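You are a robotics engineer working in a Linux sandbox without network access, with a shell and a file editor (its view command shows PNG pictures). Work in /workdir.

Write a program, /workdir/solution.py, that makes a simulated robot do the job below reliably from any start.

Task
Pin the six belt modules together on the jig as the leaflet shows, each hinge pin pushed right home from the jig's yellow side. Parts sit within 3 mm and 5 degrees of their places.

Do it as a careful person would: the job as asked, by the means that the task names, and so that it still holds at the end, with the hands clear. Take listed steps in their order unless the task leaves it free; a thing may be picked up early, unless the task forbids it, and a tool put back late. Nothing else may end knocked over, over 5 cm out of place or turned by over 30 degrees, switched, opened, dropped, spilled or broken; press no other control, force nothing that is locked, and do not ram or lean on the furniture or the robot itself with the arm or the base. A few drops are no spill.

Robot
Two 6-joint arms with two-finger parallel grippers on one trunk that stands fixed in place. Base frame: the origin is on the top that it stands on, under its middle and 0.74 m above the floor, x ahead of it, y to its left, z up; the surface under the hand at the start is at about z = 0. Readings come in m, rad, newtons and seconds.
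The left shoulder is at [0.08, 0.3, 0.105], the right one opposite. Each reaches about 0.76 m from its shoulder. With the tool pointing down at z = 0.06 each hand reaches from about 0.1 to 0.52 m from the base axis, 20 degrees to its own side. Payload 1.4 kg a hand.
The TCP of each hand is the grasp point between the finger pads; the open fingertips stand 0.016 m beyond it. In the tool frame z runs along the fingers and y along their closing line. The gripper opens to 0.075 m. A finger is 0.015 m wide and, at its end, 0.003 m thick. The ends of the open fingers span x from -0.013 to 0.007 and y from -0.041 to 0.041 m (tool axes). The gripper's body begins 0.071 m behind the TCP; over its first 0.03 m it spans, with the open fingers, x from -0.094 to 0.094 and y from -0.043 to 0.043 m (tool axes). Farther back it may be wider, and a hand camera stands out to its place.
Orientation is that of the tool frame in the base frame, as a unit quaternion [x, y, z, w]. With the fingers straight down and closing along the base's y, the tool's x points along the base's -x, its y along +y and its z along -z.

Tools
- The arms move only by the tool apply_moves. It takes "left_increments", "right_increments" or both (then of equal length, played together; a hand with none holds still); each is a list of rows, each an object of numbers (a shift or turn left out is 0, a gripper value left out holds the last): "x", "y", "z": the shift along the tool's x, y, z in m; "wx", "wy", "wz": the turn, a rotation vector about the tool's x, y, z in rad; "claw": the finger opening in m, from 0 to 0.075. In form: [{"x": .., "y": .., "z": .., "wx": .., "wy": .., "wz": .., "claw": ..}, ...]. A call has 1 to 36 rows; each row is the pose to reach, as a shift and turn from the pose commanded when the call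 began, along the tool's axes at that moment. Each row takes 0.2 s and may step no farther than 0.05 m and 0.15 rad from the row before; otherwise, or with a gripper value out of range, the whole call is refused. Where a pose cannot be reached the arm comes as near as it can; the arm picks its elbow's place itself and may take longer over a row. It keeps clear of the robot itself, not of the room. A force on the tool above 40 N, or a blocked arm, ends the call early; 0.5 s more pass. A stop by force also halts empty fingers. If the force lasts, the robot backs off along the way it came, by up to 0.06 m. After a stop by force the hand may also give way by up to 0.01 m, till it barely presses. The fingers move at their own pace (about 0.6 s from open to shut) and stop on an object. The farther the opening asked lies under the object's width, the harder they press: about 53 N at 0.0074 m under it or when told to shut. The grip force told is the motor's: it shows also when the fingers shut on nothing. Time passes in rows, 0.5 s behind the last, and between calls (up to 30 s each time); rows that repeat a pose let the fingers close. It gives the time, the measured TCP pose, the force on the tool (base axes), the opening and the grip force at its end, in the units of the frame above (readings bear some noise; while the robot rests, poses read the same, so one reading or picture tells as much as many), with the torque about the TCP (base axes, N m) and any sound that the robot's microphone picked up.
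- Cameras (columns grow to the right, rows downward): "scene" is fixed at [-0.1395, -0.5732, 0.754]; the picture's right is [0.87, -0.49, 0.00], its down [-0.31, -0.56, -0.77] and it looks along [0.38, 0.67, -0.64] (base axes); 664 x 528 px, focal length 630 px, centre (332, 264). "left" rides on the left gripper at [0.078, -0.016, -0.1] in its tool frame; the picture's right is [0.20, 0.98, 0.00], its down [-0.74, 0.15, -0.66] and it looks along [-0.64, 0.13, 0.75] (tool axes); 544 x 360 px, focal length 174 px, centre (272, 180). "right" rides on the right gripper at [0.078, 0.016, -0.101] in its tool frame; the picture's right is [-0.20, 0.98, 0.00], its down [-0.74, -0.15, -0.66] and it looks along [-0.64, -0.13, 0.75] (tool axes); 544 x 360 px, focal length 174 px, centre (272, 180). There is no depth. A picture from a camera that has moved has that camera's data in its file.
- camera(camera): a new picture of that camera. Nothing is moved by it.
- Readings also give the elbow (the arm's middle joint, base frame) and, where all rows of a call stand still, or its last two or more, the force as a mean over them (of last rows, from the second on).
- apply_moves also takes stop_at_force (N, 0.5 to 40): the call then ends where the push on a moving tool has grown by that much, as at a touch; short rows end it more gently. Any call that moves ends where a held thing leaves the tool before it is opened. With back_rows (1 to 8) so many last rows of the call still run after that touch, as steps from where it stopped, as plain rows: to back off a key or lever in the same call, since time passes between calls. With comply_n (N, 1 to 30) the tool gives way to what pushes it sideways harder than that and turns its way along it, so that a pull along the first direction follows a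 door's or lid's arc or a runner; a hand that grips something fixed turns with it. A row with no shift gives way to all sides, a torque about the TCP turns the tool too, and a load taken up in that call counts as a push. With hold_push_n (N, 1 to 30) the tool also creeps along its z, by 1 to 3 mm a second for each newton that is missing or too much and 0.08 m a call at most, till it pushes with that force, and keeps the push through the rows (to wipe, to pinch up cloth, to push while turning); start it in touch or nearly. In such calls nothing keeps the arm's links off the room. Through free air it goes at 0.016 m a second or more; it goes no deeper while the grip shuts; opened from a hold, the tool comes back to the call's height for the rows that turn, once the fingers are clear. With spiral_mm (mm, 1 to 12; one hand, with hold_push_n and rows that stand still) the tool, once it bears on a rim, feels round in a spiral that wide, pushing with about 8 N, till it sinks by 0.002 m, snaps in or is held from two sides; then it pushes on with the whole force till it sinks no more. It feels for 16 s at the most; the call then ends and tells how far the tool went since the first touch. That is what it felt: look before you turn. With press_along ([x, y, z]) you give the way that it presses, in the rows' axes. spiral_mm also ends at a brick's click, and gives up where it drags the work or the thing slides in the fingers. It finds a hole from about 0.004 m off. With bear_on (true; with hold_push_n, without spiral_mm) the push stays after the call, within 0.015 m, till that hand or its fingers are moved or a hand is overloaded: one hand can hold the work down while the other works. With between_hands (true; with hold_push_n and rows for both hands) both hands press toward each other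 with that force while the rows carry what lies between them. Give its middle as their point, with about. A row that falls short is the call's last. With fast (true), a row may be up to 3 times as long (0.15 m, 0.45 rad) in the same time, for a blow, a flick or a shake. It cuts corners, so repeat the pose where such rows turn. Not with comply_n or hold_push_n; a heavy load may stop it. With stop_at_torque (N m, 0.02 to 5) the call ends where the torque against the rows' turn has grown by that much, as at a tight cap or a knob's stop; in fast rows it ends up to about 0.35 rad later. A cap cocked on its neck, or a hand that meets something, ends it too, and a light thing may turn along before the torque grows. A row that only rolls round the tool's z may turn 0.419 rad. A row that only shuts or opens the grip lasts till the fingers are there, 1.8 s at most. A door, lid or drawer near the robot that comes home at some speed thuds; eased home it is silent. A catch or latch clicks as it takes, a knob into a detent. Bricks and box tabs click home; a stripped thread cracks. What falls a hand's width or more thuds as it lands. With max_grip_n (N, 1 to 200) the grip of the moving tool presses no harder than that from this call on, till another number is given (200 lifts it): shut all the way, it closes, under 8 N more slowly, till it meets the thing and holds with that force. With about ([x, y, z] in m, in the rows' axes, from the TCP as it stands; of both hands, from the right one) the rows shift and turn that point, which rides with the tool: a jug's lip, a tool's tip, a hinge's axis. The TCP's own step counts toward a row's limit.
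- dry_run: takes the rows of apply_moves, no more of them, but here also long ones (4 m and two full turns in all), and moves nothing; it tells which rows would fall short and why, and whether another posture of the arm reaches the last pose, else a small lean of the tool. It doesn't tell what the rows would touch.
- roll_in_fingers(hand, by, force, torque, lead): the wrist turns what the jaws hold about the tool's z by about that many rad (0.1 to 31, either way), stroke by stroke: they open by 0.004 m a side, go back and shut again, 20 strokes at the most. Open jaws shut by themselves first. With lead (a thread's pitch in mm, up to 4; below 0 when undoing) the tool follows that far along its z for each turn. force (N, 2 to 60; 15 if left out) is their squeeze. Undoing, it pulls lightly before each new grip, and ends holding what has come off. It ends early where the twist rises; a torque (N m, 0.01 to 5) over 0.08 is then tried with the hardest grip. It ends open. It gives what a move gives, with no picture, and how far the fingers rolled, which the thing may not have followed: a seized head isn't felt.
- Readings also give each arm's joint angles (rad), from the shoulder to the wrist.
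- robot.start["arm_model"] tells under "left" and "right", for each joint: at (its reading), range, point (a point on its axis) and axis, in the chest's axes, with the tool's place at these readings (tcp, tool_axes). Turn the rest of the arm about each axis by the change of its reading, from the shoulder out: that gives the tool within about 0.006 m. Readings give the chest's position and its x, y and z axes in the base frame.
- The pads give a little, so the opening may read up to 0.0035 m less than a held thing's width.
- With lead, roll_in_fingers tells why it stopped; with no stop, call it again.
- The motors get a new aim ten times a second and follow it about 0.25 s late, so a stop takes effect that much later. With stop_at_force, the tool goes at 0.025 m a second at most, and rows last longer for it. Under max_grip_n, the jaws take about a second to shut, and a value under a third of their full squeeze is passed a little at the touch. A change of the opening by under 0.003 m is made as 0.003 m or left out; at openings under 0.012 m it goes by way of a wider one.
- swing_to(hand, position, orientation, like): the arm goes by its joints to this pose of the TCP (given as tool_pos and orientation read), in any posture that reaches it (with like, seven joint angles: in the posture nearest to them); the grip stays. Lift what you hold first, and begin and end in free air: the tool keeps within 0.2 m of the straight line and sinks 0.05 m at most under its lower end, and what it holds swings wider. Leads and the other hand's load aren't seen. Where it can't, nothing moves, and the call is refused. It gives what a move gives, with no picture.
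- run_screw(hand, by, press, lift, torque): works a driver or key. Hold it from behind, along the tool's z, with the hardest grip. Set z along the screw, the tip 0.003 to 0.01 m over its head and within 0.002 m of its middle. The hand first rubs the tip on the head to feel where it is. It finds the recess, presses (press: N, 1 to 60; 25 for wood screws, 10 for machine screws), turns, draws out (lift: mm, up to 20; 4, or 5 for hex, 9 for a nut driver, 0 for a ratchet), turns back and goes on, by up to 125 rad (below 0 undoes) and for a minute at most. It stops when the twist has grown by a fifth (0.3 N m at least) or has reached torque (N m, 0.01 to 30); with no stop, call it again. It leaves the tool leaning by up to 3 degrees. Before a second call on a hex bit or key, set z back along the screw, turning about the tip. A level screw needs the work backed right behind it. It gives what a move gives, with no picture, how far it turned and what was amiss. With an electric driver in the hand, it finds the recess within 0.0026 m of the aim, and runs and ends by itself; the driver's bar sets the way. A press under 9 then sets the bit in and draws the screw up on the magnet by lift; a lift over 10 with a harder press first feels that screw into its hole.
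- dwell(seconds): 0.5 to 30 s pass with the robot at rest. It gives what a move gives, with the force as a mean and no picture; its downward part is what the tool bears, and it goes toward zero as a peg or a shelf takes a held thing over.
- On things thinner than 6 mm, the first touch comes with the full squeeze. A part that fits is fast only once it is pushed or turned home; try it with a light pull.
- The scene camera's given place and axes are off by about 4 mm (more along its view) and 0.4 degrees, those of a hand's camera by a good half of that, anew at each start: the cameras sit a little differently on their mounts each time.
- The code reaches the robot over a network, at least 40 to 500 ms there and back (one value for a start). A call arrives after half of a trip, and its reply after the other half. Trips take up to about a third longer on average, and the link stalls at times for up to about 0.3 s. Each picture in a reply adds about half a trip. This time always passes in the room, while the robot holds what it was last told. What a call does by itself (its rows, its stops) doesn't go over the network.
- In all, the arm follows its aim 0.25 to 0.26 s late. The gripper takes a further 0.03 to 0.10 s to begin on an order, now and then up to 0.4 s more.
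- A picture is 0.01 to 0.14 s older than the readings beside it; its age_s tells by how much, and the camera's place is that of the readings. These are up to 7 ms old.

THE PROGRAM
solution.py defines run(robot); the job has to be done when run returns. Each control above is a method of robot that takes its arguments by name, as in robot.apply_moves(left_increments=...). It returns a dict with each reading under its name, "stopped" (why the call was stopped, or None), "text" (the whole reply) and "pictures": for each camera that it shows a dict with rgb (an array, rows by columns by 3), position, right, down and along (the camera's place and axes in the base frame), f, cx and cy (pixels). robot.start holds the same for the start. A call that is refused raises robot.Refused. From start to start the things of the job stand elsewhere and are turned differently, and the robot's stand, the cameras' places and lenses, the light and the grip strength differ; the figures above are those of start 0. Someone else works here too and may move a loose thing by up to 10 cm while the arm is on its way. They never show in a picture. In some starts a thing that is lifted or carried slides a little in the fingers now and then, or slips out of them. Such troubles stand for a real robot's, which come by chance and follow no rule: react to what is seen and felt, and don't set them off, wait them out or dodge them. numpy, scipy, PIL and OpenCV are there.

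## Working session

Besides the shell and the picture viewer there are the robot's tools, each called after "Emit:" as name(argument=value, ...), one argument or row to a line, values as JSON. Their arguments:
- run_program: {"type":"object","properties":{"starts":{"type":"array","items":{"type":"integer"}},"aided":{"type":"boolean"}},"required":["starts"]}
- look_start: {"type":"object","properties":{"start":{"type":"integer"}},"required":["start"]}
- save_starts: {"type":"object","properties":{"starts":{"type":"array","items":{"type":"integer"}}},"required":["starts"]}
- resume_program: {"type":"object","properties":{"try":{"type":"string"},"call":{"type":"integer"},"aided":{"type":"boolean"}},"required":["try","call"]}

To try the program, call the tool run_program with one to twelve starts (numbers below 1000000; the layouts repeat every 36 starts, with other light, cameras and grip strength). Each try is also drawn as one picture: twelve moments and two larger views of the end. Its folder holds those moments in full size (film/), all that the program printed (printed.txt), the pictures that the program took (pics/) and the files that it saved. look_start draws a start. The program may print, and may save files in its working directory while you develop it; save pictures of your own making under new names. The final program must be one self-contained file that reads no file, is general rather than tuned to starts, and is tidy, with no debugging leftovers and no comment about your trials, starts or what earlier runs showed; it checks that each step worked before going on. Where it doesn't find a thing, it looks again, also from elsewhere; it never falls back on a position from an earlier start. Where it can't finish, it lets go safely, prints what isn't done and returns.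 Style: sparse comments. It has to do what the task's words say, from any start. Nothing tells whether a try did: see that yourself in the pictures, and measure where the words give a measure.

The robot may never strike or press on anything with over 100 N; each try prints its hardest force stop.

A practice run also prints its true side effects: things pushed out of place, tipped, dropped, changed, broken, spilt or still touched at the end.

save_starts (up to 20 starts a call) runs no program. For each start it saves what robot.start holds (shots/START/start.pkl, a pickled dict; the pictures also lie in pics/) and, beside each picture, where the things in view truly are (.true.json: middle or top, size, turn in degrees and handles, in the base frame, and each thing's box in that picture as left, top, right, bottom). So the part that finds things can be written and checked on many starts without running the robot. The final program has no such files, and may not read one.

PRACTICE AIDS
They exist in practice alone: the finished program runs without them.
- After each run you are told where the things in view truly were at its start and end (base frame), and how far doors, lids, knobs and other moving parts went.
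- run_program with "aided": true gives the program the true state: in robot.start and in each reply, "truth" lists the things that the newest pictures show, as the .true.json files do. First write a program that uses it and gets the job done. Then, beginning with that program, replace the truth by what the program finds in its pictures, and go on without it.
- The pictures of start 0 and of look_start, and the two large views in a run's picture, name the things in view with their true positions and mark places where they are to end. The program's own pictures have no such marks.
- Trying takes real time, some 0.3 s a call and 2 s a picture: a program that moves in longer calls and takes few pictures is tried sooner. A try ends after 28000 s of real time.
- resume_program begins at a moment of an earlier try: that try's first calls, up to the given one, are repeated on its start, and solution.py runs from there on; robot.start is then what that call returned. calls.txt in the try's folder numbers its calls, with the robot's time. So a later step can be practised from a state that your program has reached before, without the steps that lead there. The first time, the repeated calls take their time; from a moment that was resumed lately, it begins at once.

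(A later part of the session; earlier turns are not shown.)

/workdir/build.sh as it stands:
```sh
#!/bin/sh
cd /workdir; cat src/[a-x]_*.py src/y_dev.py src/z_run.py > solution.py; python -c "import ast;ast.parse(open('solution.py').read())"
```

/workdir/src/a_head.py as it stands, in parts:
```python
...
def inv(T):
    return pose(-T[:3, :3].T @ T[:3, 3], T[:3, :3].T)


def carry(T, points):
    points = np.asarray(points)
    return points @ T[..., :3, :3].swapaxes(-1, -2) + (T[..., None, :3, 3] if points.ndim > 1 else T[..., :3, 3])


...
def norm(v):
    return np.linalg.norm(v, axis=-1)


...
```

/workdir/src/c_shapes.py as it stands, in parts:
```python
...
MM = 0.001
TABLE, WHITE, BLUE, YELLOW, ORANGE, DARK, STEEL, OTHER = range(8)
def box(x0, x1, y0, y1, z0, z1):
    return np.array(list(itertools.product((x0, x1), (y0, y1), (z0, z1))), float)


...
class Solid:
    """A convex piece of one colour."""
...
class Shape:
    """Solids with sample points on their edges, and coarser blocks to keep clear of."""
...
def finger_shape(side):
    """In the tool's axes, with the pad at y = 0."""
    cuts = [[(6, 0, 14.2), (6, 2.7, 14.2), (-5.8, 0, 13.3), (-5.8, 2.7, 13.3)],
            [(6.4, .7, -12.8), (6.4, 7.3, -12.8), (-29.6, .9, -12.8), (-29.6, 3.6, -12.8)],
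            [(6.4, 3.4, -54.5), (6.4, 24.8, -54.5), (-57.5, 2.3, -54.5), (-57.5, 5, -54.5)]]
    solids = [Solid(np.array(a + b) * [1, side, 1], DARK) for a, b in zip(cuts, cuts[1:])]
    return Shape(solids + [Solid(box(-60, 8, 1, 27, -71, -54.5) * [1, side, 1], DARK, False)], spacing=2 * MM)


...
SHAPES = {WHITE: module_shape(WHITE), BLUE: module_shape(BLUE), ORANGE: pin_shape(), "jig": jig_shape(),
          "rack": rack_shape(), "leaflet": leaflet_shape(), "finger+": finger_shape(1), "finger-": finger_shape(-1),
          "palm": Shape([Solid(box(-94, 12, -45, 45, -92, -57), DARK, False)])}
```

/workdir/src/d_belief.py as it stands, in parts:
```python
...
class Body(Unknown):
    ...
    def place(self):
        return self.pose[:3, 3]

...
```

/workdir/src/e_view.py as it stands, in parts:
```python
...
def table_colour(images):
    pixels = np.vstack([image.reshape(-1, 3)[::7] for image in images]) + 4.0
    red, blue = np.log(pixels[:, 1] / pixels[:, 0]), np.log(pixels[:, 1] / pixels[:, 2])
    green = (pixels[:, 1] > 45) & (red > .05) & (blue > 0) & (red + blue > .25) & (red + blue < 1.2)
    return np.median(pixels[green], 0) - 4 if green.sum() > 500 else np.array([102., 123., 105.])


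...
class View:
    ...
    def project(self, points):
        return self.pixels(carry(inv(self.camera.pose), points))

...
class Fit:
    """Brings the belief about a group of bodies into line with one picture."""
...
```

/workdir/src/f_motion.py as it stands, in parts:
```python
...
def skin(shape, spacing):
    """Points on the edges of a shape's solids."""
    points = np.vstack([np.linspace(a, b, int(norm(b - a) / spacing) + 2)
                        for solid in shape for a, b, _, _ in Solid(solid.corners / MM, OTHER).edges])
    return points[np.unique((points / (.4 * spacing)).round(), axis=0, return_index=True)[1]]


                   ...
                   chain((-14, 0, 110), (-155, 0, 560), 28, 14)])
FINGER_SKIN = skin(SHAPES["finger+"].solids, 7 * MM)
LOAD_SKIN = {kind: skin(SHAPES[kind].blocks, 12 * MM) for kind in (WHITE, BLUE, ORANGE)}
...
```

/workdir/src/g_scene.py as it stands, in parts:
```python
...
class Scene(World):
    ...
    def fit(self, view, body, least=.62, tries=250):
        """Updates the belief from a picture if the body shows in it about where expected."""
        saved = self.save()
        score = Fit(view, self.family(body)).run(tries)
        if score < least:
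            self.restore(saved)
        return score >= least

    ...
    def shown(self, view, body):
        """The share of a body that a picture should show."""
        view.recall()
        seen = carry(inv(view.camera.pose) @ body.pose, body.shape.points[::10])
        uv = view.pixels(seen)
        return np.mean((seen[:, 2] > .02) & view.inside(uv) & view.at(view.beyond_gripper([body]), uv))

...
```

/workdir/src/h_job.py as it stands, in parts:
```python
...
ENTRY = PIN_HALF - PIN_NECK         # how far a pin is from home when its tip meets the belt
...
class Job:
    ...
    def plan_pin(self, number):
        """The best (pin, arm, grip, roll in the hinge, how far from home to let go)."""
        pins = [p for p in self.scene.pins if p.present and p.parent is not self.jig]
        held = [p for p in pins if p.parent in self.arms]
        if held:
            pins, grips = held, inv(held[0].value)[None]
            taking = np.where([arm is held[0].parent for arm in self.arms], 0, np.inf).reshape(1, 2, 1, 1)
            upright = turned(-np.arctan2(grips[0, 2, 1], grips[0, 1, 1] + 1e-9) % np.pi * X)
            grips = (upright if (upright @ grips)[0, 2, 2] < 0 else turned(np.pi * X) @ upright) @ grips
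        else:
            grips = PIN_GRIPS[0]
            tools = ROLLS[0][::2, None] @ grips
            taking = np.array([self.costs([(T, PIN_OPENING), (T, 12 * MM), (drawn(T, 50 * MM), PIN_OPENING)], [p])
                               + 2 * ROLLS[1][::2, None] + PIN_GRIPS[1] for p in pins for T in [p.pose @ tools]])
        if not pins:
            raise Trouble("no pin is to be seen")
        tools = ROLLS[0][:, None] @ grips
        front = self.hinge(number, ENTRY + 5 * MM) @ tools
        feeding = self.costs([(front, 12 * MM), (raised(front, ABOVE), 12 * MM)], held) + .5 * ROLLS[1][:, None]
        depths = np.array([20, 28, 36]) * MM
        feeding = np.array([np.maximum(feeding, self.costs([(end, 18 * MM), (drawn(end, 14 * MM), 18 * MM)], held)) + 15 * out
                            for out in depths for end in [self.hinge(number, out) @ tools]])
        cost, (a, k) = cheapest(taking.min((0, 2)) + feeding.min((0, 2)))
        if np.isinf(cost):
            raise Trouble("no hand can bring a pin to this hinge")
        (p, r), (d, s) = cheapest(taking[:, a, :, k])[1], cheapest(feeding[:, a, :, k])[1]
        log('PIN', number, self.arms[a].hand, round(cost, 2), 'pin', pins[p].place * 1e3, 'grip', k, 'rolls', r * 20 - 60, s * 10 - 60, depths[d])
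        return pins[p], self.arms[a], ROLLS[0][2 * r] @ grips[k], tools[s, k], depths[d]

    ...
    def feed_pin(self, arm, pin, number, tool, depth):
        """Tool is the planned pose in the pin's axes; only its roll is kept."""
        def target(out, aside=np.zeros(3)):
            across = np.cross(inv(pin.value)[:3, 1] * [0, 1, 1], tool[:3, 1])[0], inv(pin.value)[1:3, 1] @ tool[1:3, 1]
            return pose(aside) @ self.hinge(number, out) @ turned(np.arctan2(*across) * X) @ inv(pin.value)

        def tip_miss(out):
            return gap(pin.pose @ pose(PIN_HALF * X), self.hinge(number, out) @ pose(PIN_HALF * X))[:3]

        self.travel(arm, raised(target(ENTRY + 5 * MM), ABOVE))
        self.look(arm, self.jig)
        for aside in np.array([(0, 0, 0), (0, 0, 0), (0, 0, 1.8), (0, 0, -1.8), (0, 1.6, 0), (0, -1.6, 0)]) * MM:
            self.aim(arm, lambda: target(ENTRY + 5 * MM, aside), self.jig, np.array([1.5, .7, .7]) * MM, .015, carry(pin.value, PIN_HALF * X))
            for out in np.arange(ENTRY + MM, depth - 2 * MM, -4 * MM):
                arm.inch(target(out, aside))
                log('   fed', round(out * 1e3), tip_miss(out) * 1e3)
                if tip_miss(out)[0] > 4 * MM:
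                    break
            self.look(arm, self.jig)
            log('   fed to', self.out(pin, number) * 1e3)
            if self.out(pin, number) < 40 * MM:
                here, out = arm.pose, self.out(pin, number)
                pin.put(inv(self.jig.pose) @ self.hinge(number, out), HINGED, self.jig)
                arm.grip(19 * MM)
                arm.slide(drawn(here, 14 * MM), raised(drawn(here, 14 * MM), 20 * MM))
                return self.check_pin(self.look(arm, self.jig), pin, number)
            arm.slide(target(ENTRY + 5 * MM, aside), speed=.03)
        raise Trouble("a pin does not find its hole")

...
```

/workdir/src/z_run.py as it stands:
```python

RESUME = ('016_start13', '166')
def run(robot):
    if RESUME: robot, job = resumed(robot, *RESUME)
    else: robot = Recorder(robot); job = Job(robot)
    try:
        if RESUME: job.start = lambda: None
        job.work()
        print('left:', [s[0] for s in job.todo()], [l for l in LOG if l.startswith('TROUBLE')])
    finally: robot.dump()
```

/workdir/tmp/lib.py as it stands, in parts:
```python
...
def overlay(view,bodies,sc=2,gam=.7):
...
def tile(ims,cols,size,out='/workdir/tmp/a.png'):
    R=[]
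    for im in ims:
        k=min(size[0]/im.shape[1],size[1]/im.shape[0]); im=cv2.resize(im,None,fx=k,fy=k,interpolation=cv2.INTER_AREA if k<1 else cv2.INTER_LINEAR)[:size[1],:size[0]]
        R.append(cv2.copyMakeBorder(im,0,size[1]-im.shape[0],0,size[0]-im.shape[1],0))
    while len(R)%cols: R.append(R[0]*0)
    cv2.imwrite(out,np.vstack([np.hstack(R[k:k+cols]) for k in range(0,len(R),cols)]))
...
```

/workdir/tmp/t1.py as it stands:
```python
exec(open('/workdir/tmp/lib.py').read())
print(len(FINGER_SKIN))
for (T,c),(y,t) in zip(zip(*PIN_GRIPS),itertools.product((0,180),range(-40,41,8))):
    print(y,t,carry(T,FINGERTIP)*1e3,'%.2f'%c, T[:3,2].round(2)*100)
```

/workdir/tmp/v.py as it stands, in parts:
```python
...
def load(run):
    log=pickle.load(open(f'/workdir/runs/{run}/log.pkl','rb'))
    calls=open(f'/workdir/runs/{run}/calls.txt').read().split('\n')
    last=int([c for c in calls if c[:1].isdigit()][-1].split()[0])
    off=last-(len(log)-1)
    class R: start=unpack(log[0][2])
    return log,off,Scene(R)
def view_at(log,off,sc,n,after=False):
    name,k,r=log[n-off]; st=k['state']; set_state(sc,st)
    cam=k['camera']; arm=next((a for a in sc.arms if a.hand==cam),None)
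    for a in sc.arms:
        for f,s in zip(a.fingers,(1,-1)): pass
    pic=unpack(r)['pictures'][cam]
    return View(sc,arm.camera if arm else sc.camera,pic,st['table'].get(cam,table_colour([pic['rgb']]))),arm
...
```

View /workdir/tmp/a.png

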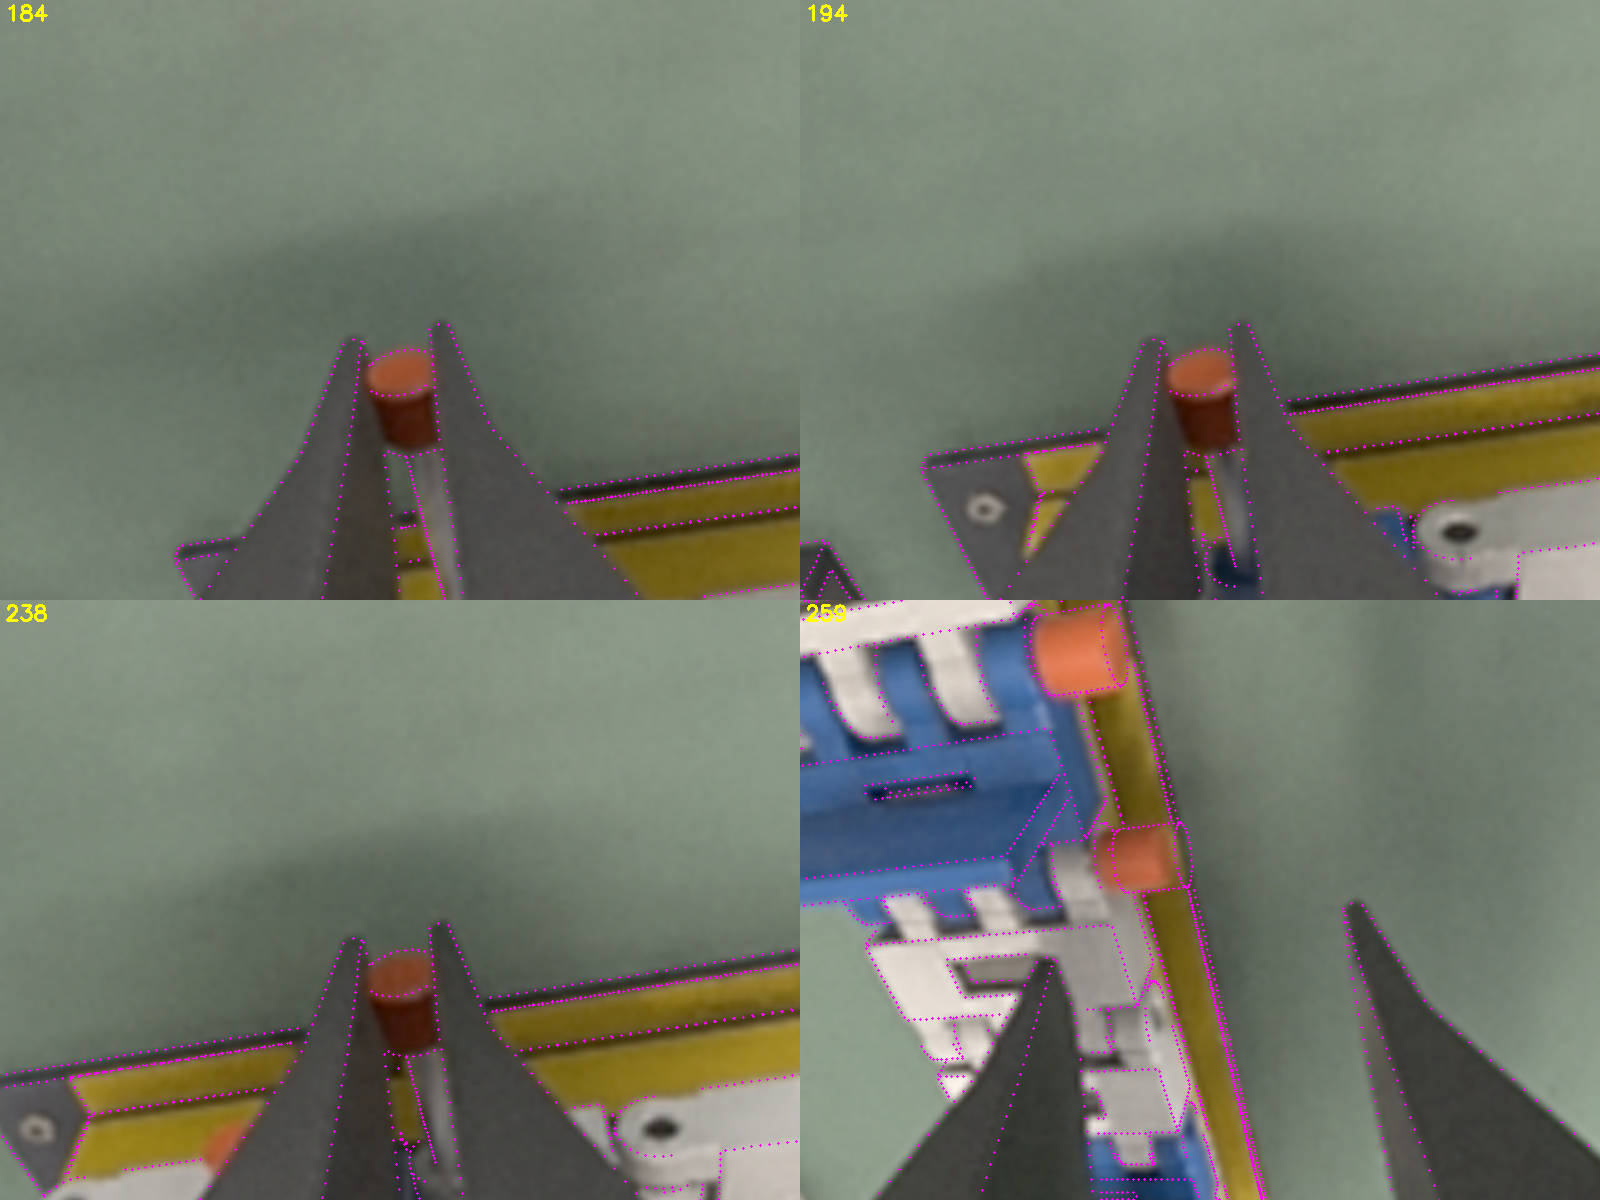

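```bash
cd /workdir && grep -E "^ +\[[0-9]+\] jig" -A2 runs/017_start13/log.txt | grep -B2 "fed to" | grep jig; cat > tmp/t2.py <<'E'
exec(open('/workdir/tmp/v.py').read().split("if __name__")[0])
L,off,sc=load('017_start13')
dense=skin(SHAPES['finger+'].solids,1*MM)
for n in map(int,sys.argv[1:]):
    v,arm=view_at(L,off,sc,n); sc.fit(v,sc.jig)
    for m in sc.modules:
        if m.kind==BLUE:
            c=np.array([[-26.8,y,35.9] for y in (-2.3,2.3)]+[[26.8,y,35.9] for y in (-2.3,2.3)])*MM
            P=carry(inv(arm.pose)@m.pose,c); P=P[norm(P).argmin()]
            if abs(P[1])<.03: print(n,'fin corner in tool',P*1e3,'beyond pad %.1f'%((abs(P[1])-arm.width/2)*1e3))
E
python tmp/t2.py $(grep -E "^ +\[[0-9]+\] jig" -A2 runs/017_start13/log.txt | grep -B2 "fed to" | grep jig | sed 's/.*\[\([0-9]*\)\] jig.*/\1/')
```

```text
      [194] jig ok e0.83 c0.88 n2589 [ 1.7 -1.3  0.1  0.4 -2.9 -2.2]
      [238] jig ok e0.84 c0.88 n2321 [ 1.9 -1.1  0.1 -0.2 -1.9 -1.4]
      [285] jig ok e0.85 c0.85 n2356 [ 1.8 -1.   0.9  0.9 -0.2 -2.6]
      [329] jig ok e0.83 c0.87 n2051 [ 3.   0.3  1.5  1.1 -2.8 -1.6]
      [375] jig ok e0.81 c0.87 n2306 [ 0.8 -0.3 -0.6  0.8 -0.3 -2.3]
194 fin corner in tool [-41.8  16.1 -24.6] beyond pad 10.8
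238 fin corner in tool [-41.4 -17.3 -24.8] beyond pad 12.0
329 fin corner in tool [-39.3 -16.3 -23.7] beyond pad 11.0
375 fin corner in tool [-29.2  23.2 -26. ] beyond pad 17.9
```

```bash
cd /workdir && python - <<'E'
p='src/c_shapes.py'; s=open(p).read()
s=s.replace('''    return Shape(solids + [Solid(box(-60, 8, 1, 27, -71, -54.5) * [1, side, 1], DARK, False)], spacing=2 * MM)''',
'''    blocks = [np.array(cuts[0] + cuts[1]), np.vstack([box(-31, 6.4, 1, 9, -12.8, -12.8), box(-60, 6.4, 3, 25, -54.5, -54.5)])]
    return Shape(solids + [Solid(box(-60, 8, 1, 27, -71, -54.5) * [1, side, 1], DARK, False)], blocks, 2 * MM)''')
open(p,'w').write(s)
p='src/f_motion.py'; s=open(p).read()
s=s.replace('FINGER_SKIN = skin(SHAPES["finger+"].solids, 7 * MM)','FINGER_SKIN = skin(SHAPES["finger+"].blocks, 5 * MM)')
open(p,'w').write(s)
p='src/h_job.py'; s=open(p).read()
s=s.replace("np.array([20, 28, 36]) * MM","np.array([22, 28, 34]) * MM")
s=s.replace("for out in np.arange(ENTRY + MM, depth - 2 * MM, -4 * MM):","for out in np.linspace(ENTRY + MM, depth, round((ENTRY - depth) / (4 * MM)) + 1):")
open(p,'w').write(s)
E
sed -i "s/^RESUME = .*/RESUME = None/" src/z_run.py; ./build.sh; python tmp/t1.py | head -1
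```

```text
142
```

Emit:
run_program(
  starts=[145,146,149,150,153,151],
  aided=true,
)

```text
start 145: the program ran to its end; ended at 337 s after 184 calls; force stops 0; side effects: belt module is still touched; picture: runs/018_start145/film.png
truly, at the start (base frame, m): belt module middle [0.116, 0.112, 0.008], turned -112.0 degrees; flight module middle [0.525, 0.203, 0.022], turned 113.0 degrees; belt module middle [0.419, 0.126, 0.008], turned -92.0 degrees; belt module middle [0.319, 0.247, 0.008], turned -65.0 degrees; flight module middle [0.232, 0.43, 0.022], turned -1.0 degrees; belt module middle [0.359, 0.425, 0.008], turned -37.0 degrees; hinge pin middle [0.267, -0.253, 0.021], turned -90.0 degrees; hinge pin middle [0.267, -0.298, 0.021], turned -90.0 degrees; hinge pin middle [0.267, -0.339, 0.021], turned -90.0 degrees; hinge pin middle [0.267, -0.384, 0.021], turned -90.0 degrees; hinge pin middle [0.267, -0.425, 0.021], turned -90.0 degrees; leaflet middle [0.512, -0.169, 0.133], turned -75.0 degrees
truly, at the end (base frame, m): belt module middle [0.255, -0.031, 0.044], turned -90.0 degrees; flight module middle [0.255, -0.107, 0.058], turned 90.0 degrees; belt module middle [0.163, 0.446, 0.17], turned 57.0 degrees; belt module middle [0.255, 0.045, 0.044], turned -90.0 degrees; flight module middle [0.255, 0.007, 0.058], turned 90.0 degrees; belt module middle [0.255, -0.069, 0.044], turned -90.0 degrees; hinge pin middle [0.267, -0.298, 0.021], turned -90.0 degrees; hinge pin middle [0.267, -0.339, 0.021], turned -90.0 degrees; hinge pin middle [0.267, -0.384, 0.021], turned -90.0 degrees; hinge pin middle [0.267, -0.425, 0.021], turned -90.0 degrees
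left: ['module 6 is not on the jig', 'pin 5 is not home', 'pin 4 is not home', 'pin 3 is not home', 'pin 1 is not home', 'pin 2 is not home'] ['TROUBLE module 2 is not on the jig something is not where it was', 'TROUBLE module 3 is not on the jig a part is not in the fingers as it was', 'TROUBLE module 6 is not on the jig something is not where it was', 'TROUBLE module 6 is not on the jig something is not where it was', 'TROUBLE module 6 is not on the jig something is not where it was', 'TROUBLE module 6 is not on the jig a part is not in the fingers as it was', 'TROUBLE module 6 is not on the jig a part is not in the fingers as it was', 'TROUBLE module 6 is not on the jig a part is not in the fingers as it was', 'TROUBLE module 6 is not on the jig a part is not in the fingers as it was']

start 146: the program ran to its end; ended at 1232 s after 797 calls; force stops 0; side effects: none; picture: runs/018_start146/film.png
truly, at the start (base frame, m): belt module middle [0.157, 0.082, 0.008], turned -170.0 degrees; flight module middle [0.298, 0.348, 0.022], turned -14.0 degrees; belt module middle [0.337, 0.239, 0.008], turned 81.0 degrees; belt module middle [0.213, 0.291, 0.008], turned 68.0 degrees; flight module middle [0.17, 0.472, 0.022], turned 45.0 degrees; belt module middle [0.45, 0.331, 0.008], turned 30.0 degrees; hinge pin middle [0.267, -0.153, 0.021], turned -90.0 degrees; hinge pin middle [0.267, -0.198, 0.021], turned -90.0 degrees; hinge pin middle [0.267, -0.239, 0.021], turned -90.0 degrees; hinge pin middle [0.267, -0.325, 0.021], turned -90.0 degrees; leaflet middle [0.521, 0.009, 0.133], turned -91.0 degrees
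truly, at the end (base frame, m): belt module middle [0.255, 0.145, 0.044], turned -90.0 degrees; flight module middle [0.255, -0.007, 0.058], turned -90.0 degrees; belt module middle [0.255, 0.031, 0.044], turned -90.0 degrees; belt module middle [0.255, 0.069, 0.044], turned 88.0 degrees; flight module middle [0.254, 0.119, 0.066], turned -91.0 degrees; belt module middle [0.255, -0.045, 0.044], turned -90.0 degrees; hinge pin middle [0.249, 0.127, 0.044], turned -91.0 degrees; hinge pin middle [0.26, 0.088, 0.044], turned -92.0 degrees; hinge pin middle [0.191, 0.085, 0.005], turned -87.0 degrees; hinge pin middle [0.267, -0.284, 0.021], turned -90.0 degrees; hinge pin middle [0.267, -0.325, 0.021], turned -90.0 degrees
left: ['pin 2 is not home', 'pin 3 is not home', 'pin 4 is not home', 'pin 5 is not home'] ['TROUBLE pin 2 is not home a pin does not find its hole', 'TROUBLE pin 2 is not home a pin does not find its hole', 'TROUBLE pin 2 is not home a pin does not find its hole', 'TROUBLE pin 2 is not home a pin does not find its hole', 'TROUBLE pin 2 is not home a pin is not in its hinge', 'TROUBLE pin 2 is not home a pin is not in its hinge', 'TROUBLE pin 2 is not home a pin does not find its hole', 'TROUBLE pin 3 is not home a part is not in the fingers as it was', 'TROUBLE pin 3 is not home a part is not in the fingers as it was', 'TROUBLE pin 3 is not home a part is not in the fingers as it was', 'TROUBLE pin 3 is not home a part is not in the fingers as it was', 'TROUBLE pin 3 is not home a part is not in the fingers as it was', 'TROUBLE pin 3 is not home a part is not in the fingers as it was', 'TROUBLE pin 3 is not home a part is not in the fingers as it was', 'TROUBLE pin 4 is not home a part is not in the fingers as it was', 'TROUBLE pin 4 is not home a part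 is not in the fingers as it was', 'TROUBLE pin 4 is not home a part is not in the fingers as it was', 'TROUBLE pin 4 is not home a part is not in the fingers as it was', 'TROUBLE pin 4 is not home a part is not in the fingers as it was', 'TROUBLE pin 4 is not home a part is not in the fingers as it was', 'TROUBLE pin 4 is not home a part is not in the fingers as it was', 'TROUBLE pin 5 is not home a part is not in the fingers as it was', 'TROUBLE pin 5 is not home a part is not in the fingers as it was', 'TROUBLE pin 5 is not home a part is not in the fingers as it was', 'TROUBLE pin 5 is not home a part is not in the fingers as it was', 'TROUBLE pin 5 is not home a part is not in the fingers as it was', 'TROUBLE pin 5 is not home a part is not in the fingers as it was', 'TROUBLE pin 5 is not home a part is not in the fingers as it was']

start 149: the program ran to its end; ended at 470 s after 225 calls; force stops 0; side effects: none; picture: runs/018_start149/film.png
truly, at the start (base frame, m): belt module middle [0.157, -0.003, 0.008], turned -57.0 degrees; flight module middle [0.363, 0.103, 0.022], turned 163.0 degrees; belt module middle [0.351, 0.009, 0.008], turned -85.0 degrees; belt module middle [0.268, 0.119, 0.008], turned -71.0 degrees; flight module middle [0.096, 0.097, 0.022], turned 31.0 degrees; belt module middle [0.33, 0.24, 0.008], turned 123.0 degrees; hinge pin middle [0.267, -0.353, 0.021], turned -90.0 degrees; hinge pin middle [0.267, -0.398, 0.021], turned -90.0 degrees; hinge pin middle [0.267, -0.439, 0.021], turned -90.0 degrees; hinge pin middle [0.267, -0.484, 0.021], turned -90.0 degrees; hinge pin middle [0.267, -0.525, 0.021], turned -90.0 degrees
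truly, at the end (base frame, m): belt module middle [0.255, -0.055, 0.044], turned -91.0 degrees; flight module middle [0.255, -0.093, 0.058], turned 90.0 degrees; belt module middle [0.255, -0.131, 0.044], turned -90.0 degrees; belt module middle [0.255, -0.169, 0.044], turned -90.0 degrees; flight module middle [0.255, -0.207, 0.058], turned -90.0 degrees; belt module middle [0.33, 0.24, 0.008], turned 123.0 degrees; hinge pin middle [0.267, -0.353, 0.021], turned -90.0 degrees; hinge pin middle [0.267, -0.398, 0.021], turned -90.0 degrees; hinge pin middle [0.267, -0.439, 0.021], turned -90.0 degrees; hinge pin middle [0.267, -0.484, 0.021], turned -90.0 degrees; hinge pin middle [0.267, -0.525, 0.021], turned -90.0 degrees
left: ['module 6 is not on the jig', 'pin 5 is not home', 'pin 4 is not home', 'pin 3 is not home', 'pin 2 is not home', 'pin 1 is not home'] ['TROUBLE module 2 is not on the jig a module does not sit on its peg', 'TROUBLE module 4 is not on the jig something is not where it was', 'TROUBLE module 4 is not on the jig a part is not in the fingers as it was', 'TROUBLE module 6 is not on the jig something is not where it was', 'TROUBLE module 6 is not on the jig something is not where it was', 'TROUBLE module 6 is not on the jig something is not where it was', 'TROUBLE module 6 is not on the jig something is not where it was', 'TROUBLE module 6 is not on the jig something is not where it was', 'TROUBLE module 6 is not on the jig something is not where it was', 'TROUBLE module 6 is not on the jig something is not where it was']

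start 150: the program ran to its end; ended at 920 s after 500 calls; force stops 0; side effects: none; picture: runs/018_start150/film.png
truly, at the start (base frame, m): belt module middle [0.227, 0.017, 0.008], turned 54.0 degrees; flight module middle [0.331, 0.104, 0.022], turned 158.0 degrees; belt module middle [0.379, -0.014, 0.008], turned -84.0 degrees; belt module middle [0.12, 0.142, 0.008], turned -174.0 degrees; flight module middle [0.33, 0.248, 0.022], turned 170.0 degrees; belt module middle [0.471, 0.193, 0.008], turned -107.0 degrees; hinge pin middle [0.267, -0.403, 0.021], turned -90.0 degrees; hinge pin middle [0.267, -0.448, 0.021], turned -90.0 degrees; hinge pin middle [0.267, -0.489, 0.021], turned -90.0 degrees; hinge pin middle [0.267, -0.534, 0.021], turned -90.0 degrees; hinge pin middle [0.267, -0.575, 0.021], turned -90.0 degrees; leaflet middle [0.495, -0.312, 0.133], turned -91.0 degrees
truly, at the end (base frame, m): belt module middle [0.255, -0.105, 0.044], turned 92.0 degrees; flight module middle [0.255, -0.143, 0.058], turned 90.0 degrees; belt module middle [0.255, -0.181, 0.044], turned -89.0 degrees; belt module middle [0.255, -0.219, 0.044], turned 90.0 degrees; flight module middle [0.255, -0.257, 0.058], turned -90.0 degrees; belt module middle [0.255, -0.295, 0.044], turned 90.0 degrees; hinge pin middle [0.25, -0.276, 0.044], turned -90.0 degrees; hinge pin middle [0.267, -0.448, 0.021], turned -90.0 degrees; hinge pin middle [0.267, -0.489, 0.021], turned -90.0 degrees; hinge pin middle [0.25, -0.124, 0.044], turned 91.0 degrees; hinge pin middle [0.25, -0.2, 0.044], turned -89.0 degrees; leaflet middle [0.495, -0.312, 0.133], turned -91.0 degrees
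left: ['pin 4 is not home', 'pin 2 is not home'] ['TROUBLE module 2 is not on the jig a module does not sit on its peg', 'TROUBLE pin 5 is not home a part is not in the fingers as it was', 'TROUBLE pin 4 is not home the fingers did not close on the part', 'TROUBLE pin 4 is not home the fingers did not close on the part', 'TROUBLE pin 4 is not home the fingers did not close on the part', 'TROUBLE pin 4 is not home the fingers did not close on the part', 'TROUBLE pin 4 is not home no hand can bring a pin to this hinge', 'TROUBLE pin 4 is not home no hand can bring a pin to this hinge', 'TROUBLE pin 4 is not home no hand can bring a pin to this hinge', 'TROUBLE pin 2 is not home the right arm was stopped: out of reach', 'TROUBLE pin 2 is not home the right arm was stopped: out of reach', 'TROUBLE pin 2 is not home the right arm was stopped: out of reach', 'TROUBLE pin 2 is not home the right arm was stopped: out of reach', 'TROUBLE pin 2 is not home the right arm was stopped: out of reach', 'TROUBLE pin 2 is not home the right arm was stopped: out of reach', 'TROUBLE pin 2 is not home the right arm was stopped: out of reach', 'TROUBLE pin 1 is not home a pin is not in its hinge', 'TROUBLE pin 1 is not home something is not where it was', 'TROUBLE pin 1 is not home something is not where it was', 'TROUBLE pin 1 is not home something is not where it was', 'TROUBLE pin 1 is not home something is not where it was']

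start 153: the program ran to its end; ended at 817 s after 392 calls; force stops 0; side effects: belt pin is still touched; picture: runs/018_start153/film.png
truly, at the start (base frame, m): belt module middle [0.144, 0.409, 0.008], turned -43.0 degrees; flight module middle [0.294, 0.498, 0.022], turned -90.0 degrees; belt module middle [0.357, 0.336, 0.008], turned 82.0 degrees; belt module middle [0.121, 0.557, 0.008], turned -126.0 degrees; flight module middle [0.185, 0.658, 0.022], turned -136.0 degrees; belt module middle [0.355, 0.592, 0.008], turned -96.0 degrees; hinge pin middle [0.267, 0.047, 0.021], turned -90.0 degrees; hinge pin middle [0.267, 0.002, 0.021], turned -90.0 degrees; hinge pin middle [0.267, -0.039, 0.021], turned -90.0 degrees; hinge pin middle [0.267, -0.084, 0.021], turned -90.0 degrees; hinge pin middle [0.267, -0.125, 0.021], turned -90.0 degrees
truly, at the end (base frame, m): belt module middle [0.255, 0.231, 0.044], turned -90.0 degrees; flight module middle [0.255, 0.307, 0.058], turned 91.0 degrees; belt module middle [0.255, 0.269, 0.044], turned -88.0 degrees; belt module middle [0.255, 0.345, 0.044], turned 92.0 degrees; flight module middle [0.255, 0.193, 0.058], turned 90.0 degrees; belt module middle [0.255, 0.155, 0.044], turned 90.0 degrees; hinge pin middle [0.208, 0.332, 0.005], turned 161.0 degrees; hinge pin middle [0.249, 0.288, 0.044], turned -89.0 degrees; hinge pin middle [0.25, 0.326, 0.044], turned -89.0 degrees; hinge pin middle [0.25, 0.25, 0.044], turned -89.0 degrees; hinge pin middle [0.144, -0.41, 0.156], turned 39.0 degrees; leaflet middle [0.52, 0.307, 0.133], turned -89.0 degrees
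left: ['pin 4 is not home', 'pin 5 is not home'] ['TROUBLE module 1 is not on the jig something is not where it was', 'TROUBLE pin 2 is not home the left arm was stopped: stopped in row 7 (left hand): the held thing left the tool; the commanded pose is now the measured one', 'TROUBLE pin 2 is not home a pin is not in its hinge', 'TROUBLE pin 4 is not home the fingers did not close on the part', 'TROUBLE pin 4 is not home the right arm was stopped: out of reach', 'TROUBLE pin 4 is not home the right arm was stopped: out of reach', 'TROUBLE pin 4 is not home the right arm was stopped: out of reach', 'TROUBLE pin 4 is not home the right arm was stopped: out of reach', 'TROUBLE pin 4 is not home the right arm was stopped: out of reach', 'TROUBLE pin 4 is not home the right arm was stopped: out of reach', 'TROUBLE pin 5 is not home the right arm was stopped: out of reach', 'TROUBLE pin 5 is not home the right arm was stopped: out of reach', 'TROUBLE pin 5 is not home the right arm was stopped: out of reach', 'TROUBLE pin 5 is not home the right arm was stopped: out of reach', 'TROUBLE pin 5 is not home the right arm was stopped: out of reach', 'TROUBLE pin 5 is not home the right arm was stopped: out of reach', 'TROUBLE pin 5 is not home the right arm was stopped: out of reach']

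start 151: the program ran to its end; ended at 1222 s after 610 calls; force stops 0; side effects: none; picture: runs/018_start151/film.png
truly, at the start (base frame, m): belt module middle [0.101, 0.101, 0.008], turned 50.0 degrees; flight module middle [0.466, 0.219, 0.022], turned 2.0 degrees; belt module middle [0.331, 0.172, 0.008], turned -23.0 degrees; belt module middle [0.186, 0.183, 0.008], turned 84.0 degrees; flight module middle [0.194, 0.434, 0.022], turned -99.0 degrees; belt module middle [0.303, 0.326, 0.008], turned 125.0 degrees; hinge pin middle [0.267, -0.253, 0.021], turned -90.0 degrees; hinge pin middle [0.267, -0.298, 0.021], turned -90.0 degrees; hinge pin middle [0.267, -0.339, 0.021], turned -90.0 degrees; hinge pin middle [0.267, -0.384, 0.021], turned -90.0 degrees; hinge pin middle [0.267, -0.425, 0.021], turned -90.0 degrees; leaflet middle [0.489, -0.102, 0.133], turned -94.0 degrees
truly, at the end (base frame, m): belt module middle [0.255, -0.145, 0.044], turned 91.0 degrees; flight module middle [0.255, -0.107, 0.058], turned -90.0 degrees; belt module middle [0.255, -0.031, 0.044], turned -89.0 degrees; belt module middle [0.255, -0.069, 0.044], turned 91.0 degrees; flight module middle [0.255, 0.007, 0.058], turned 90.0 degrees; belt module middle [0.255, 0.045, 0.044], turned -88.0 degrees; hinge pin middle [0.26, -0.153, 0.056], turned -97.0 degrees; hinge pin middle [0.25, -0.05, 0.044], turned -89.0 degrees; hinge pin middle [0.25, -0.088, 0.044], turned -90.0 degrees; hinge pin middle [0.249, -0.126, 0.044], turned -90.0 degrees
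left: ['pin 2 is not home'] ['TROUBLE module 6 is not on the jig a part is not in the fingers as it was', 'TROUBLE module 6 is not on the jig a part is not in the fingers as it was', 'TROUBLE pin 3 is not home the right arm was stopped: stopped in row 11 (right hand): the held thing left the tool; the commanded pose is now the measured one', 'TROUBLE pin 2 is not home no pin is to be seen', 'TROUBLE pin 2 is not home no pin is to be seen', 'TROUBLE pin 2 is not home no pin is to be seen', 'TROUBLE pin 2 is not home no pin is to be seen', 'TROUBLE pin 2 is not home no hand can bring a pin to this hinge', 'TROUBLE pin 2 is not home no hand can bring a pin to this hinge', 'TROUBLE pin 2 is not home no hand can bring a pin to this hinge']
```

```bash
cd /workdir; sed -i "s/print('left:'.*/print('left:', len(job.todo()), 'troubles', sum(l.startswith('TROUBLE') for l in LOG))/" src/z_run.py; for s in 145 149; do echo == $s; grep -E "FAIL|TROUBLE|MODULE|seated|!!" runs/018_start$s/log.txt | cut -c1-130 | head -60; done
```

```text
== 145
MODULE 0 left 0.0 [314.4 253.    8. ] -> [255.5  46.2  43.2] [   0.    0. -100.]
   seated True [  0.1  -0.3   0.9 -13.7   3.7  -3.1]
MODULE 1 left 0.0 [224.8 436.8   8. ] -> [255.1   9.6  43.2] [   0.    0. -100.]
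      [42] 2 FAIL e0.00 c0.00 n412 [ 0. -0. -0. -0. -0.  0.]
      [42] 2 FAIL e0.00 c0.00 n412 [ 0.  -0.  -0.1 -0.1 -0.2  0. ]
TROUBLE module 2 is not on the jig something is not where it was
MODULE 1 left 0.0 [165.6 458.2   8. ] -> [255.2   9.6  43.2] [   0.    0. -100.]
   seated True [  0.   -0.8  -0.9 -10.5  11.  -17.7]
MODULE 2 left 0.02 [116.4 112.6   8. ] -> [255.9 -28.8  43.2] [  0.   10.5 -99.5]
      [81] 1 FAIL e0.66 c0.40 n389 
      [81] 1 FAIL e0.67 c0.40 n391 
TROUBLE module 3 is not on the jig a part is not in the fingers as it was
MODULE 2 left 0.0 [114.2 118.3  89.3] -> [255.9 -28.4  43.2] [  0.   10.1 -99.5]
   seated True [  0.1   0.2   0.6 -14.5  -1.5   6.2]
MODULE 3 left 0.02 [348.2 432.    8. ] -> [256.3 -66.3  43.2] [ -0.  -10.5 -99.5]
   seated True [  0.1  -0.4   0.8 -21.4  12.3   3.8]
MODULE 4 left 0.09 [526.6 174.7   8. ] -> [ 256.7 -104.3   43.2] [ -0.  -20.8 -97.8]
   seated True [ 0.1 -1.7 -1.7 -9.   1.4 -6.2]
MODULE 5 left 0.2 [412.2 137.1   8. ] -> [ 256.5 -142.5   43.2] [ -0.  -30.9 -95.1]
      [144] 1 FAIL e0.61 c0.57 n394 [-0.5 -0.8 -0.2  0.4  1.2  0.2]
      [144] 1 FAIL e0.65 c0.57 n392 [-1.5 -2.2 -0.2  2.1  4.3  2.1]
TROUBLE module 6 is not on the jig something is not where it was
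MODULE 5 left 0.2 [417.6 131.4   8. ] -> [ 256.4 -142.4   43.2] [  0.   30.9 -95.1]
      [152] 1 FAIL e0.64 c0.55 n396 [ 0.4 -0.3 -0.2 -0.   0.4 -0.4]
      [152] 1 FAIL e0.63 c0.54 n397 [ 0.8  0.  -0.7 -0.8 -0.1  2. ]
TROUBLE module 6 is not on the jig something is not where it was
MODULE 5 left 0.2 [417.7 131.6   8. ] -> [ 256.5 -142.4   43.2] [ -0.  -30.9 -95.1]
      [160] 1 FAIL e0.58 c0.50 n396 [ 0.4  0.1 -0.1 -0.1 -0.1 -0.3]
      [160] 1 FAIL e0.58 c0.50 n397 [ 0.6  0.4 -0.3 -0.7 -1.5  0.6]
TROUBLE module 6 is not on the jig something is not where it was
MODULE 5 left 0.2 [417.7 131.6   8. ] -> [ 256.4 -142.4   43.2] [  0.   30.9 -95.1]
      [168] 1 FAIL e0.64 c0.59 n395 [ 0.4 -0.3 -0.2 -0.1  0.4 -0.5]
      [172] 1 FAIL e0.51 c0.40 n379 
      [172] 1 FAIL e0.52 c0.38 n380 
TROUBLE module 6 is not on the jig a part is not in the fingers as it was
MODULE 5 left 0.01 [416.7 146.7  86.2] -> [ 256.4 -142.4   43.2] [ -0.   31.2 -95. ]
      [175] 1 FAIL e0.64 c0.45 n379 
      [175] 1 FAIL e0.62 c0.46 n378 
TROUBLE module 6 is not on the jig a part is not in the fingers as it was
MODULE 5 left 0.01 [ 256.3 -129.6   98.2] -> [ 256.4 -142.4   43.2] [ -0.   31.2 -95. ]
      [179] 1 FAIL e0.51 c0.37 n279 
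      [179] 1 FAIL e0.67 c0.35 n248 
TROUBLE module 6 is not on the jig a part is not in the fingers as it was
MODULE 5 left 0.02 [ 257.3 -140.4   87.7] -> [ 256.4 -142.4   43.2] [ -0.1  31.1 -95. ]
      [182] 1 FAIL e0.64 c0.40 n378 
      [182] 1 FAIL e0.62 c0.42 n378 
TROUBLE module 6 is not on the jig a part is not in the fingers as it was
== 149
MODULE 0 right 0.02 [152.1  -1.2   8. ] -> [252.1 -54.3  43.2] [   0.    0. -100.]
   seated True [-0.4  0.1 -0.1  5.4 -1.5 -0.8]
MODULE 1 left 0.09 [361.1 102.3   8. ] -> [251.4 -93.3  43.2] [ -0.  -20.8 -97.8]
   seated True [ 0.4 -1.7 -2.1 -5.3  9.6 -6.6]
TROUBLE module 2 is not on the jig a module does not sit on its peg
MODULE 1 right 0.05 [253.5 -96.9  41.1] -> [253.1 -95.2  43.2] [  0.   10.5 -99.5]
   seated True [ 0.3  0.3 -0.5 12.7  9.3  5.5]
MODULE 2 right 0.03 [348.9   6.6   8. ] -> [ 252.6 -133.5   43.2] [  0.   10.5 -99.5]
   seated True [ 0.3  0.2  0.1 17.  -1.6  4.7]
MODULE 3 right 0.09 [267.6 116.2   8. ] -> [ 251.9 -171.4   43.2] [  0.   20.8 -97.8]
      [106] 1 FAIL e0.00 c0.00 n347 [-0.   0.  -0.  -0.   0.1 -0. ]
      [106] 1 FAIL e0.01 c0.00 n347 [-1.  -0.1 -0.9 -2.4  1.9 -0.5]
TROUBLE module 4 is not on the jig something is not where it was
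MODULE 3 right 0.09 [208.6 135.7   8. ] -> [ 252.  -171.5   43.2] [  0.   20.8 -97.8]
      [118] 1 FAIL e0.74 c0.38 n382 
      [118] 1 FAIL e0.75 c0.40 n380 
TROUBLE module 4 is not on the jig a part is not in the fingers as it was
MODULE 3 right 0.02 [211.8 122.4  88.5] -> [ 350.  -229.1    8. ] [  0.   21.  -97.8]
MODULE 3 right 0.02 [ 350.  -229.1    8. ] -> [ 251.7 -171.5   43.2] [  0.   10.5 -99.5]
   seated True [ 0.3  0.2 -0.4  6.7 -5.8  0.9]
MODULE 4 right 0.08 [95.7 95.5  8. ] -> [ 250.9 -209.4   43.2] [  0.   10.5 -99.5]
   seated True [-0.1 -0.3 -0.3 -7.3  4.3 14.4]
MODULE 5 left 2.81 [328.6 238.6   8. ] -> [ 250.4 -246.8   43.2] [ -0.  -50.  -86.6]
      [173] rack FAIL e0.00 c0.38 n0 [0. 0. 0. 0. 0. 0.]
      [173] 1 FAIL e0.62 c0.60 n304 [-0.4  0.5  0.8  0.8  0.4  0.7]
      [173] 1 FAIL e0.61 c0.60 n305 [-1.1 -0.4  1.2  4.7  3.2  2.5]
TROUBLE module 6 is not on the jig something is not where it was
MODULE 5 left 2.81 [331.7 237.7   8. ] -> [ 250.4 -246.7   43.2] [ -0.  -50.  -86.6]
      [179] rack FAIL e0.00 c0.00 n0 [0. 0. 0. 0. 0. 0.]
      [181] rack FAIL e0.00 c0.50 n0 [0. 0. 0. 0. 0. 0.]
      [181] 1 FAIL e0.37 c0.35 n360 [ 0.2 -0.2 -0.   0.2  0.2  0.3]
      [181] 1 FAIL e0.37 c0.33 n359 [-0.3 -0.7 -0.1  1.4 -0.6  0.5]
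TROUBLE module 6 is not on the jig something is not where it was
MODULE 5 left 2.82 [331.8 237.8   8. ] -> [ 250.4 -246.8   43.2] [ -0.  -50.  -86.6]
      [187] rack FAIL e0.00 c0.00 n0 [0. 0. 0. 0. 0. 0.]
      [187] 1 FAIL e0.62 c0.60 n313 [ 0.  -0.3 -0.3  0.2  0.2 -0.3]
      [187] 1 FAIL e0.62 c0.61 n313 [ 0.3 -1.1 -0.7  1.5  1.3 -2.1]
TROUBLE module 6 is not on the jig something is not where it was
MODULE 5 left 2.82 [331.1 238.    8. ] -> [ 250.4 -246.8   43.2] [ -0.  -50.  -86.6]
      [193] rack FAIL e0.00 c0.00 n0 [0. 0. 0. 0. 0. 0.]
      [195] rack FAIL e0.00 c0.50 n0 [0. 0. 0. 0. 0. 0.]
      [195] 1 FAIL e0.40 c0.41 n358 [-0.  -0.5 -0.3  0.6  0.4 -0.2]
      [195] 1 FAIL e0.40 c0.41 n356 [-0.4 -1.8 -0.6  3.1  2.2  0.7]
TROUBLE module 6 is not on the jig something is not where it was
MODULE 5 left 2.83 [331.7 237.7   8. ] -> [ 250.5 -246.8   43.2] [ -0.  -50.  -86.6]
      [201] rack FAIL e0.00 c0.00 n0 [0. 0. 0. 0. 0. 0.]
      [203] rack FAIL e0.00 c0.50 n0 [0. 0. 0. 0. 0. 0.]
      [203] 1 FAIL e0.38 c0.38 n358 [-0.  -0.4 -0.2  0.5  0.3 -0.1]
      [203] 1 FAIL e0.39 c0.39 n357 [-0.2 -1.3 -0.7  2.5  1.6  0.6]
TROUBLE module 6 is not on the jig something is not where it was
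MODULE 5 left 2.84 [332.1 237.6   8. ] -> [ 250.5 -246.9   43.2] [ -0.  -50.  -86.6]
      [209] rack FAIL e0.00 c0.00 n0 [0. 0. 0. 0. 0. 0.]
      [211] rack FAIL e0.00 c0.50 n0 [0. 0. 0. 0. 0. 0.]
      [211] 1 FAIL e0.39 c0.34 n357 [ 0.1 -0.2 -0.1  0.3  0.2  0.1]
      [211] 1 FAIL e0.39 c0.36 n357 [ 0.3 -1.  -0.5  1.9  0.9  0.4]
TROUBLE module 6 is not on the jig something is not where it was
MODULE 5 left 2.85 [331.6 237.7   8. ] -> [ 250.5 -246.9   43.2] [ -0.  -50.  -86.6]
      [217] rack FAIL e0.00 c0.00 n0 [0. 0. 0. 0. 0. 0.]
      [219] rack FAIL e0.00 c0.50 n0 [0. 0. 0. 0. 0. 0.]
      [219] 1 FAIL e0.41 c0.49 n360 [-0.  -0.   0.1  0.3  0.1  0.3]
```

```bash
cd /workdir && cat > tmp/w.py <<'E'
"""w.py run:n[:kind] ... raw | overlay after fit, cropped round the load or the nearest loose thing"""
exec(open('/workdir/tmp/v.py').read().split("if __name__")[0])
ims=[];cache={}
for a in sys.argv[1:]:
    run,n,*o=a.split(':'); n=int(n)
    if run not in cache: cache[run]=load(glob.glob(f'/workdir/runs/*{run}')[-1].split('/')[-1] if not run[0]=='0' else run)
    L,off,sc=cache[run]; v,arm=view_at(L,off,sc,n)
    for b in (sc.jig,sc.rack):
        if sc.shown(v,b)>.3: sc.fit(v,b)
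    tip=carry(arm.pose,[0,0,.03])
    b=arm.load or min([p for p in sc.modules+sc.pins if p.present],key=lambda p:norm(p.place-tip))
    f=Fit(v,[b]); f.run(); print(a,'e%.2f c%.2f'%(f.edge_score,f.colour_score),'table',table_colour([v.rgb]))
    c=v.project(b.place[None])[0].astype(int); r=int(o[0]) if o else 60; s=400//(2*r)+1
    c=np.clip(c,r,v.size-r)
    crop=lambda im:im[(c[1]-r)*s:(c[1]+r)*s,(c[0]-r)*s:(c[0]+r)*s]
    raw=crop(overlay(v,[],s,1)); cv2.putText(raw,a[-12:],(5,20),0,.7,(0,255,255),2)
    ims+=[raw,crop(overlay(v,[b],s))]
tile(ims,4,(380,380))
E
python tmp/w.py 018_start145:81 018_start145:160 018_start145:172 018_start145:179 018_start149:118 018_start149:181
```

```text
018_start145:81 e0.67 c0.41 table [115. 141. 127.]
018_start145:160 e0.58 c0.50 table [ 88. 110.  98.]
018_start145:172 e0.52 c0.38 table [ 97. 122. 109.]
018_start145:179 e0.69 c0.38 table [117. 145. 130.]
018_start149:118 e0.75 c0.40 table [ 95. 113.  93.]
018_start149:181 e0.37 c0.35 table [71. 88. 74.]
```

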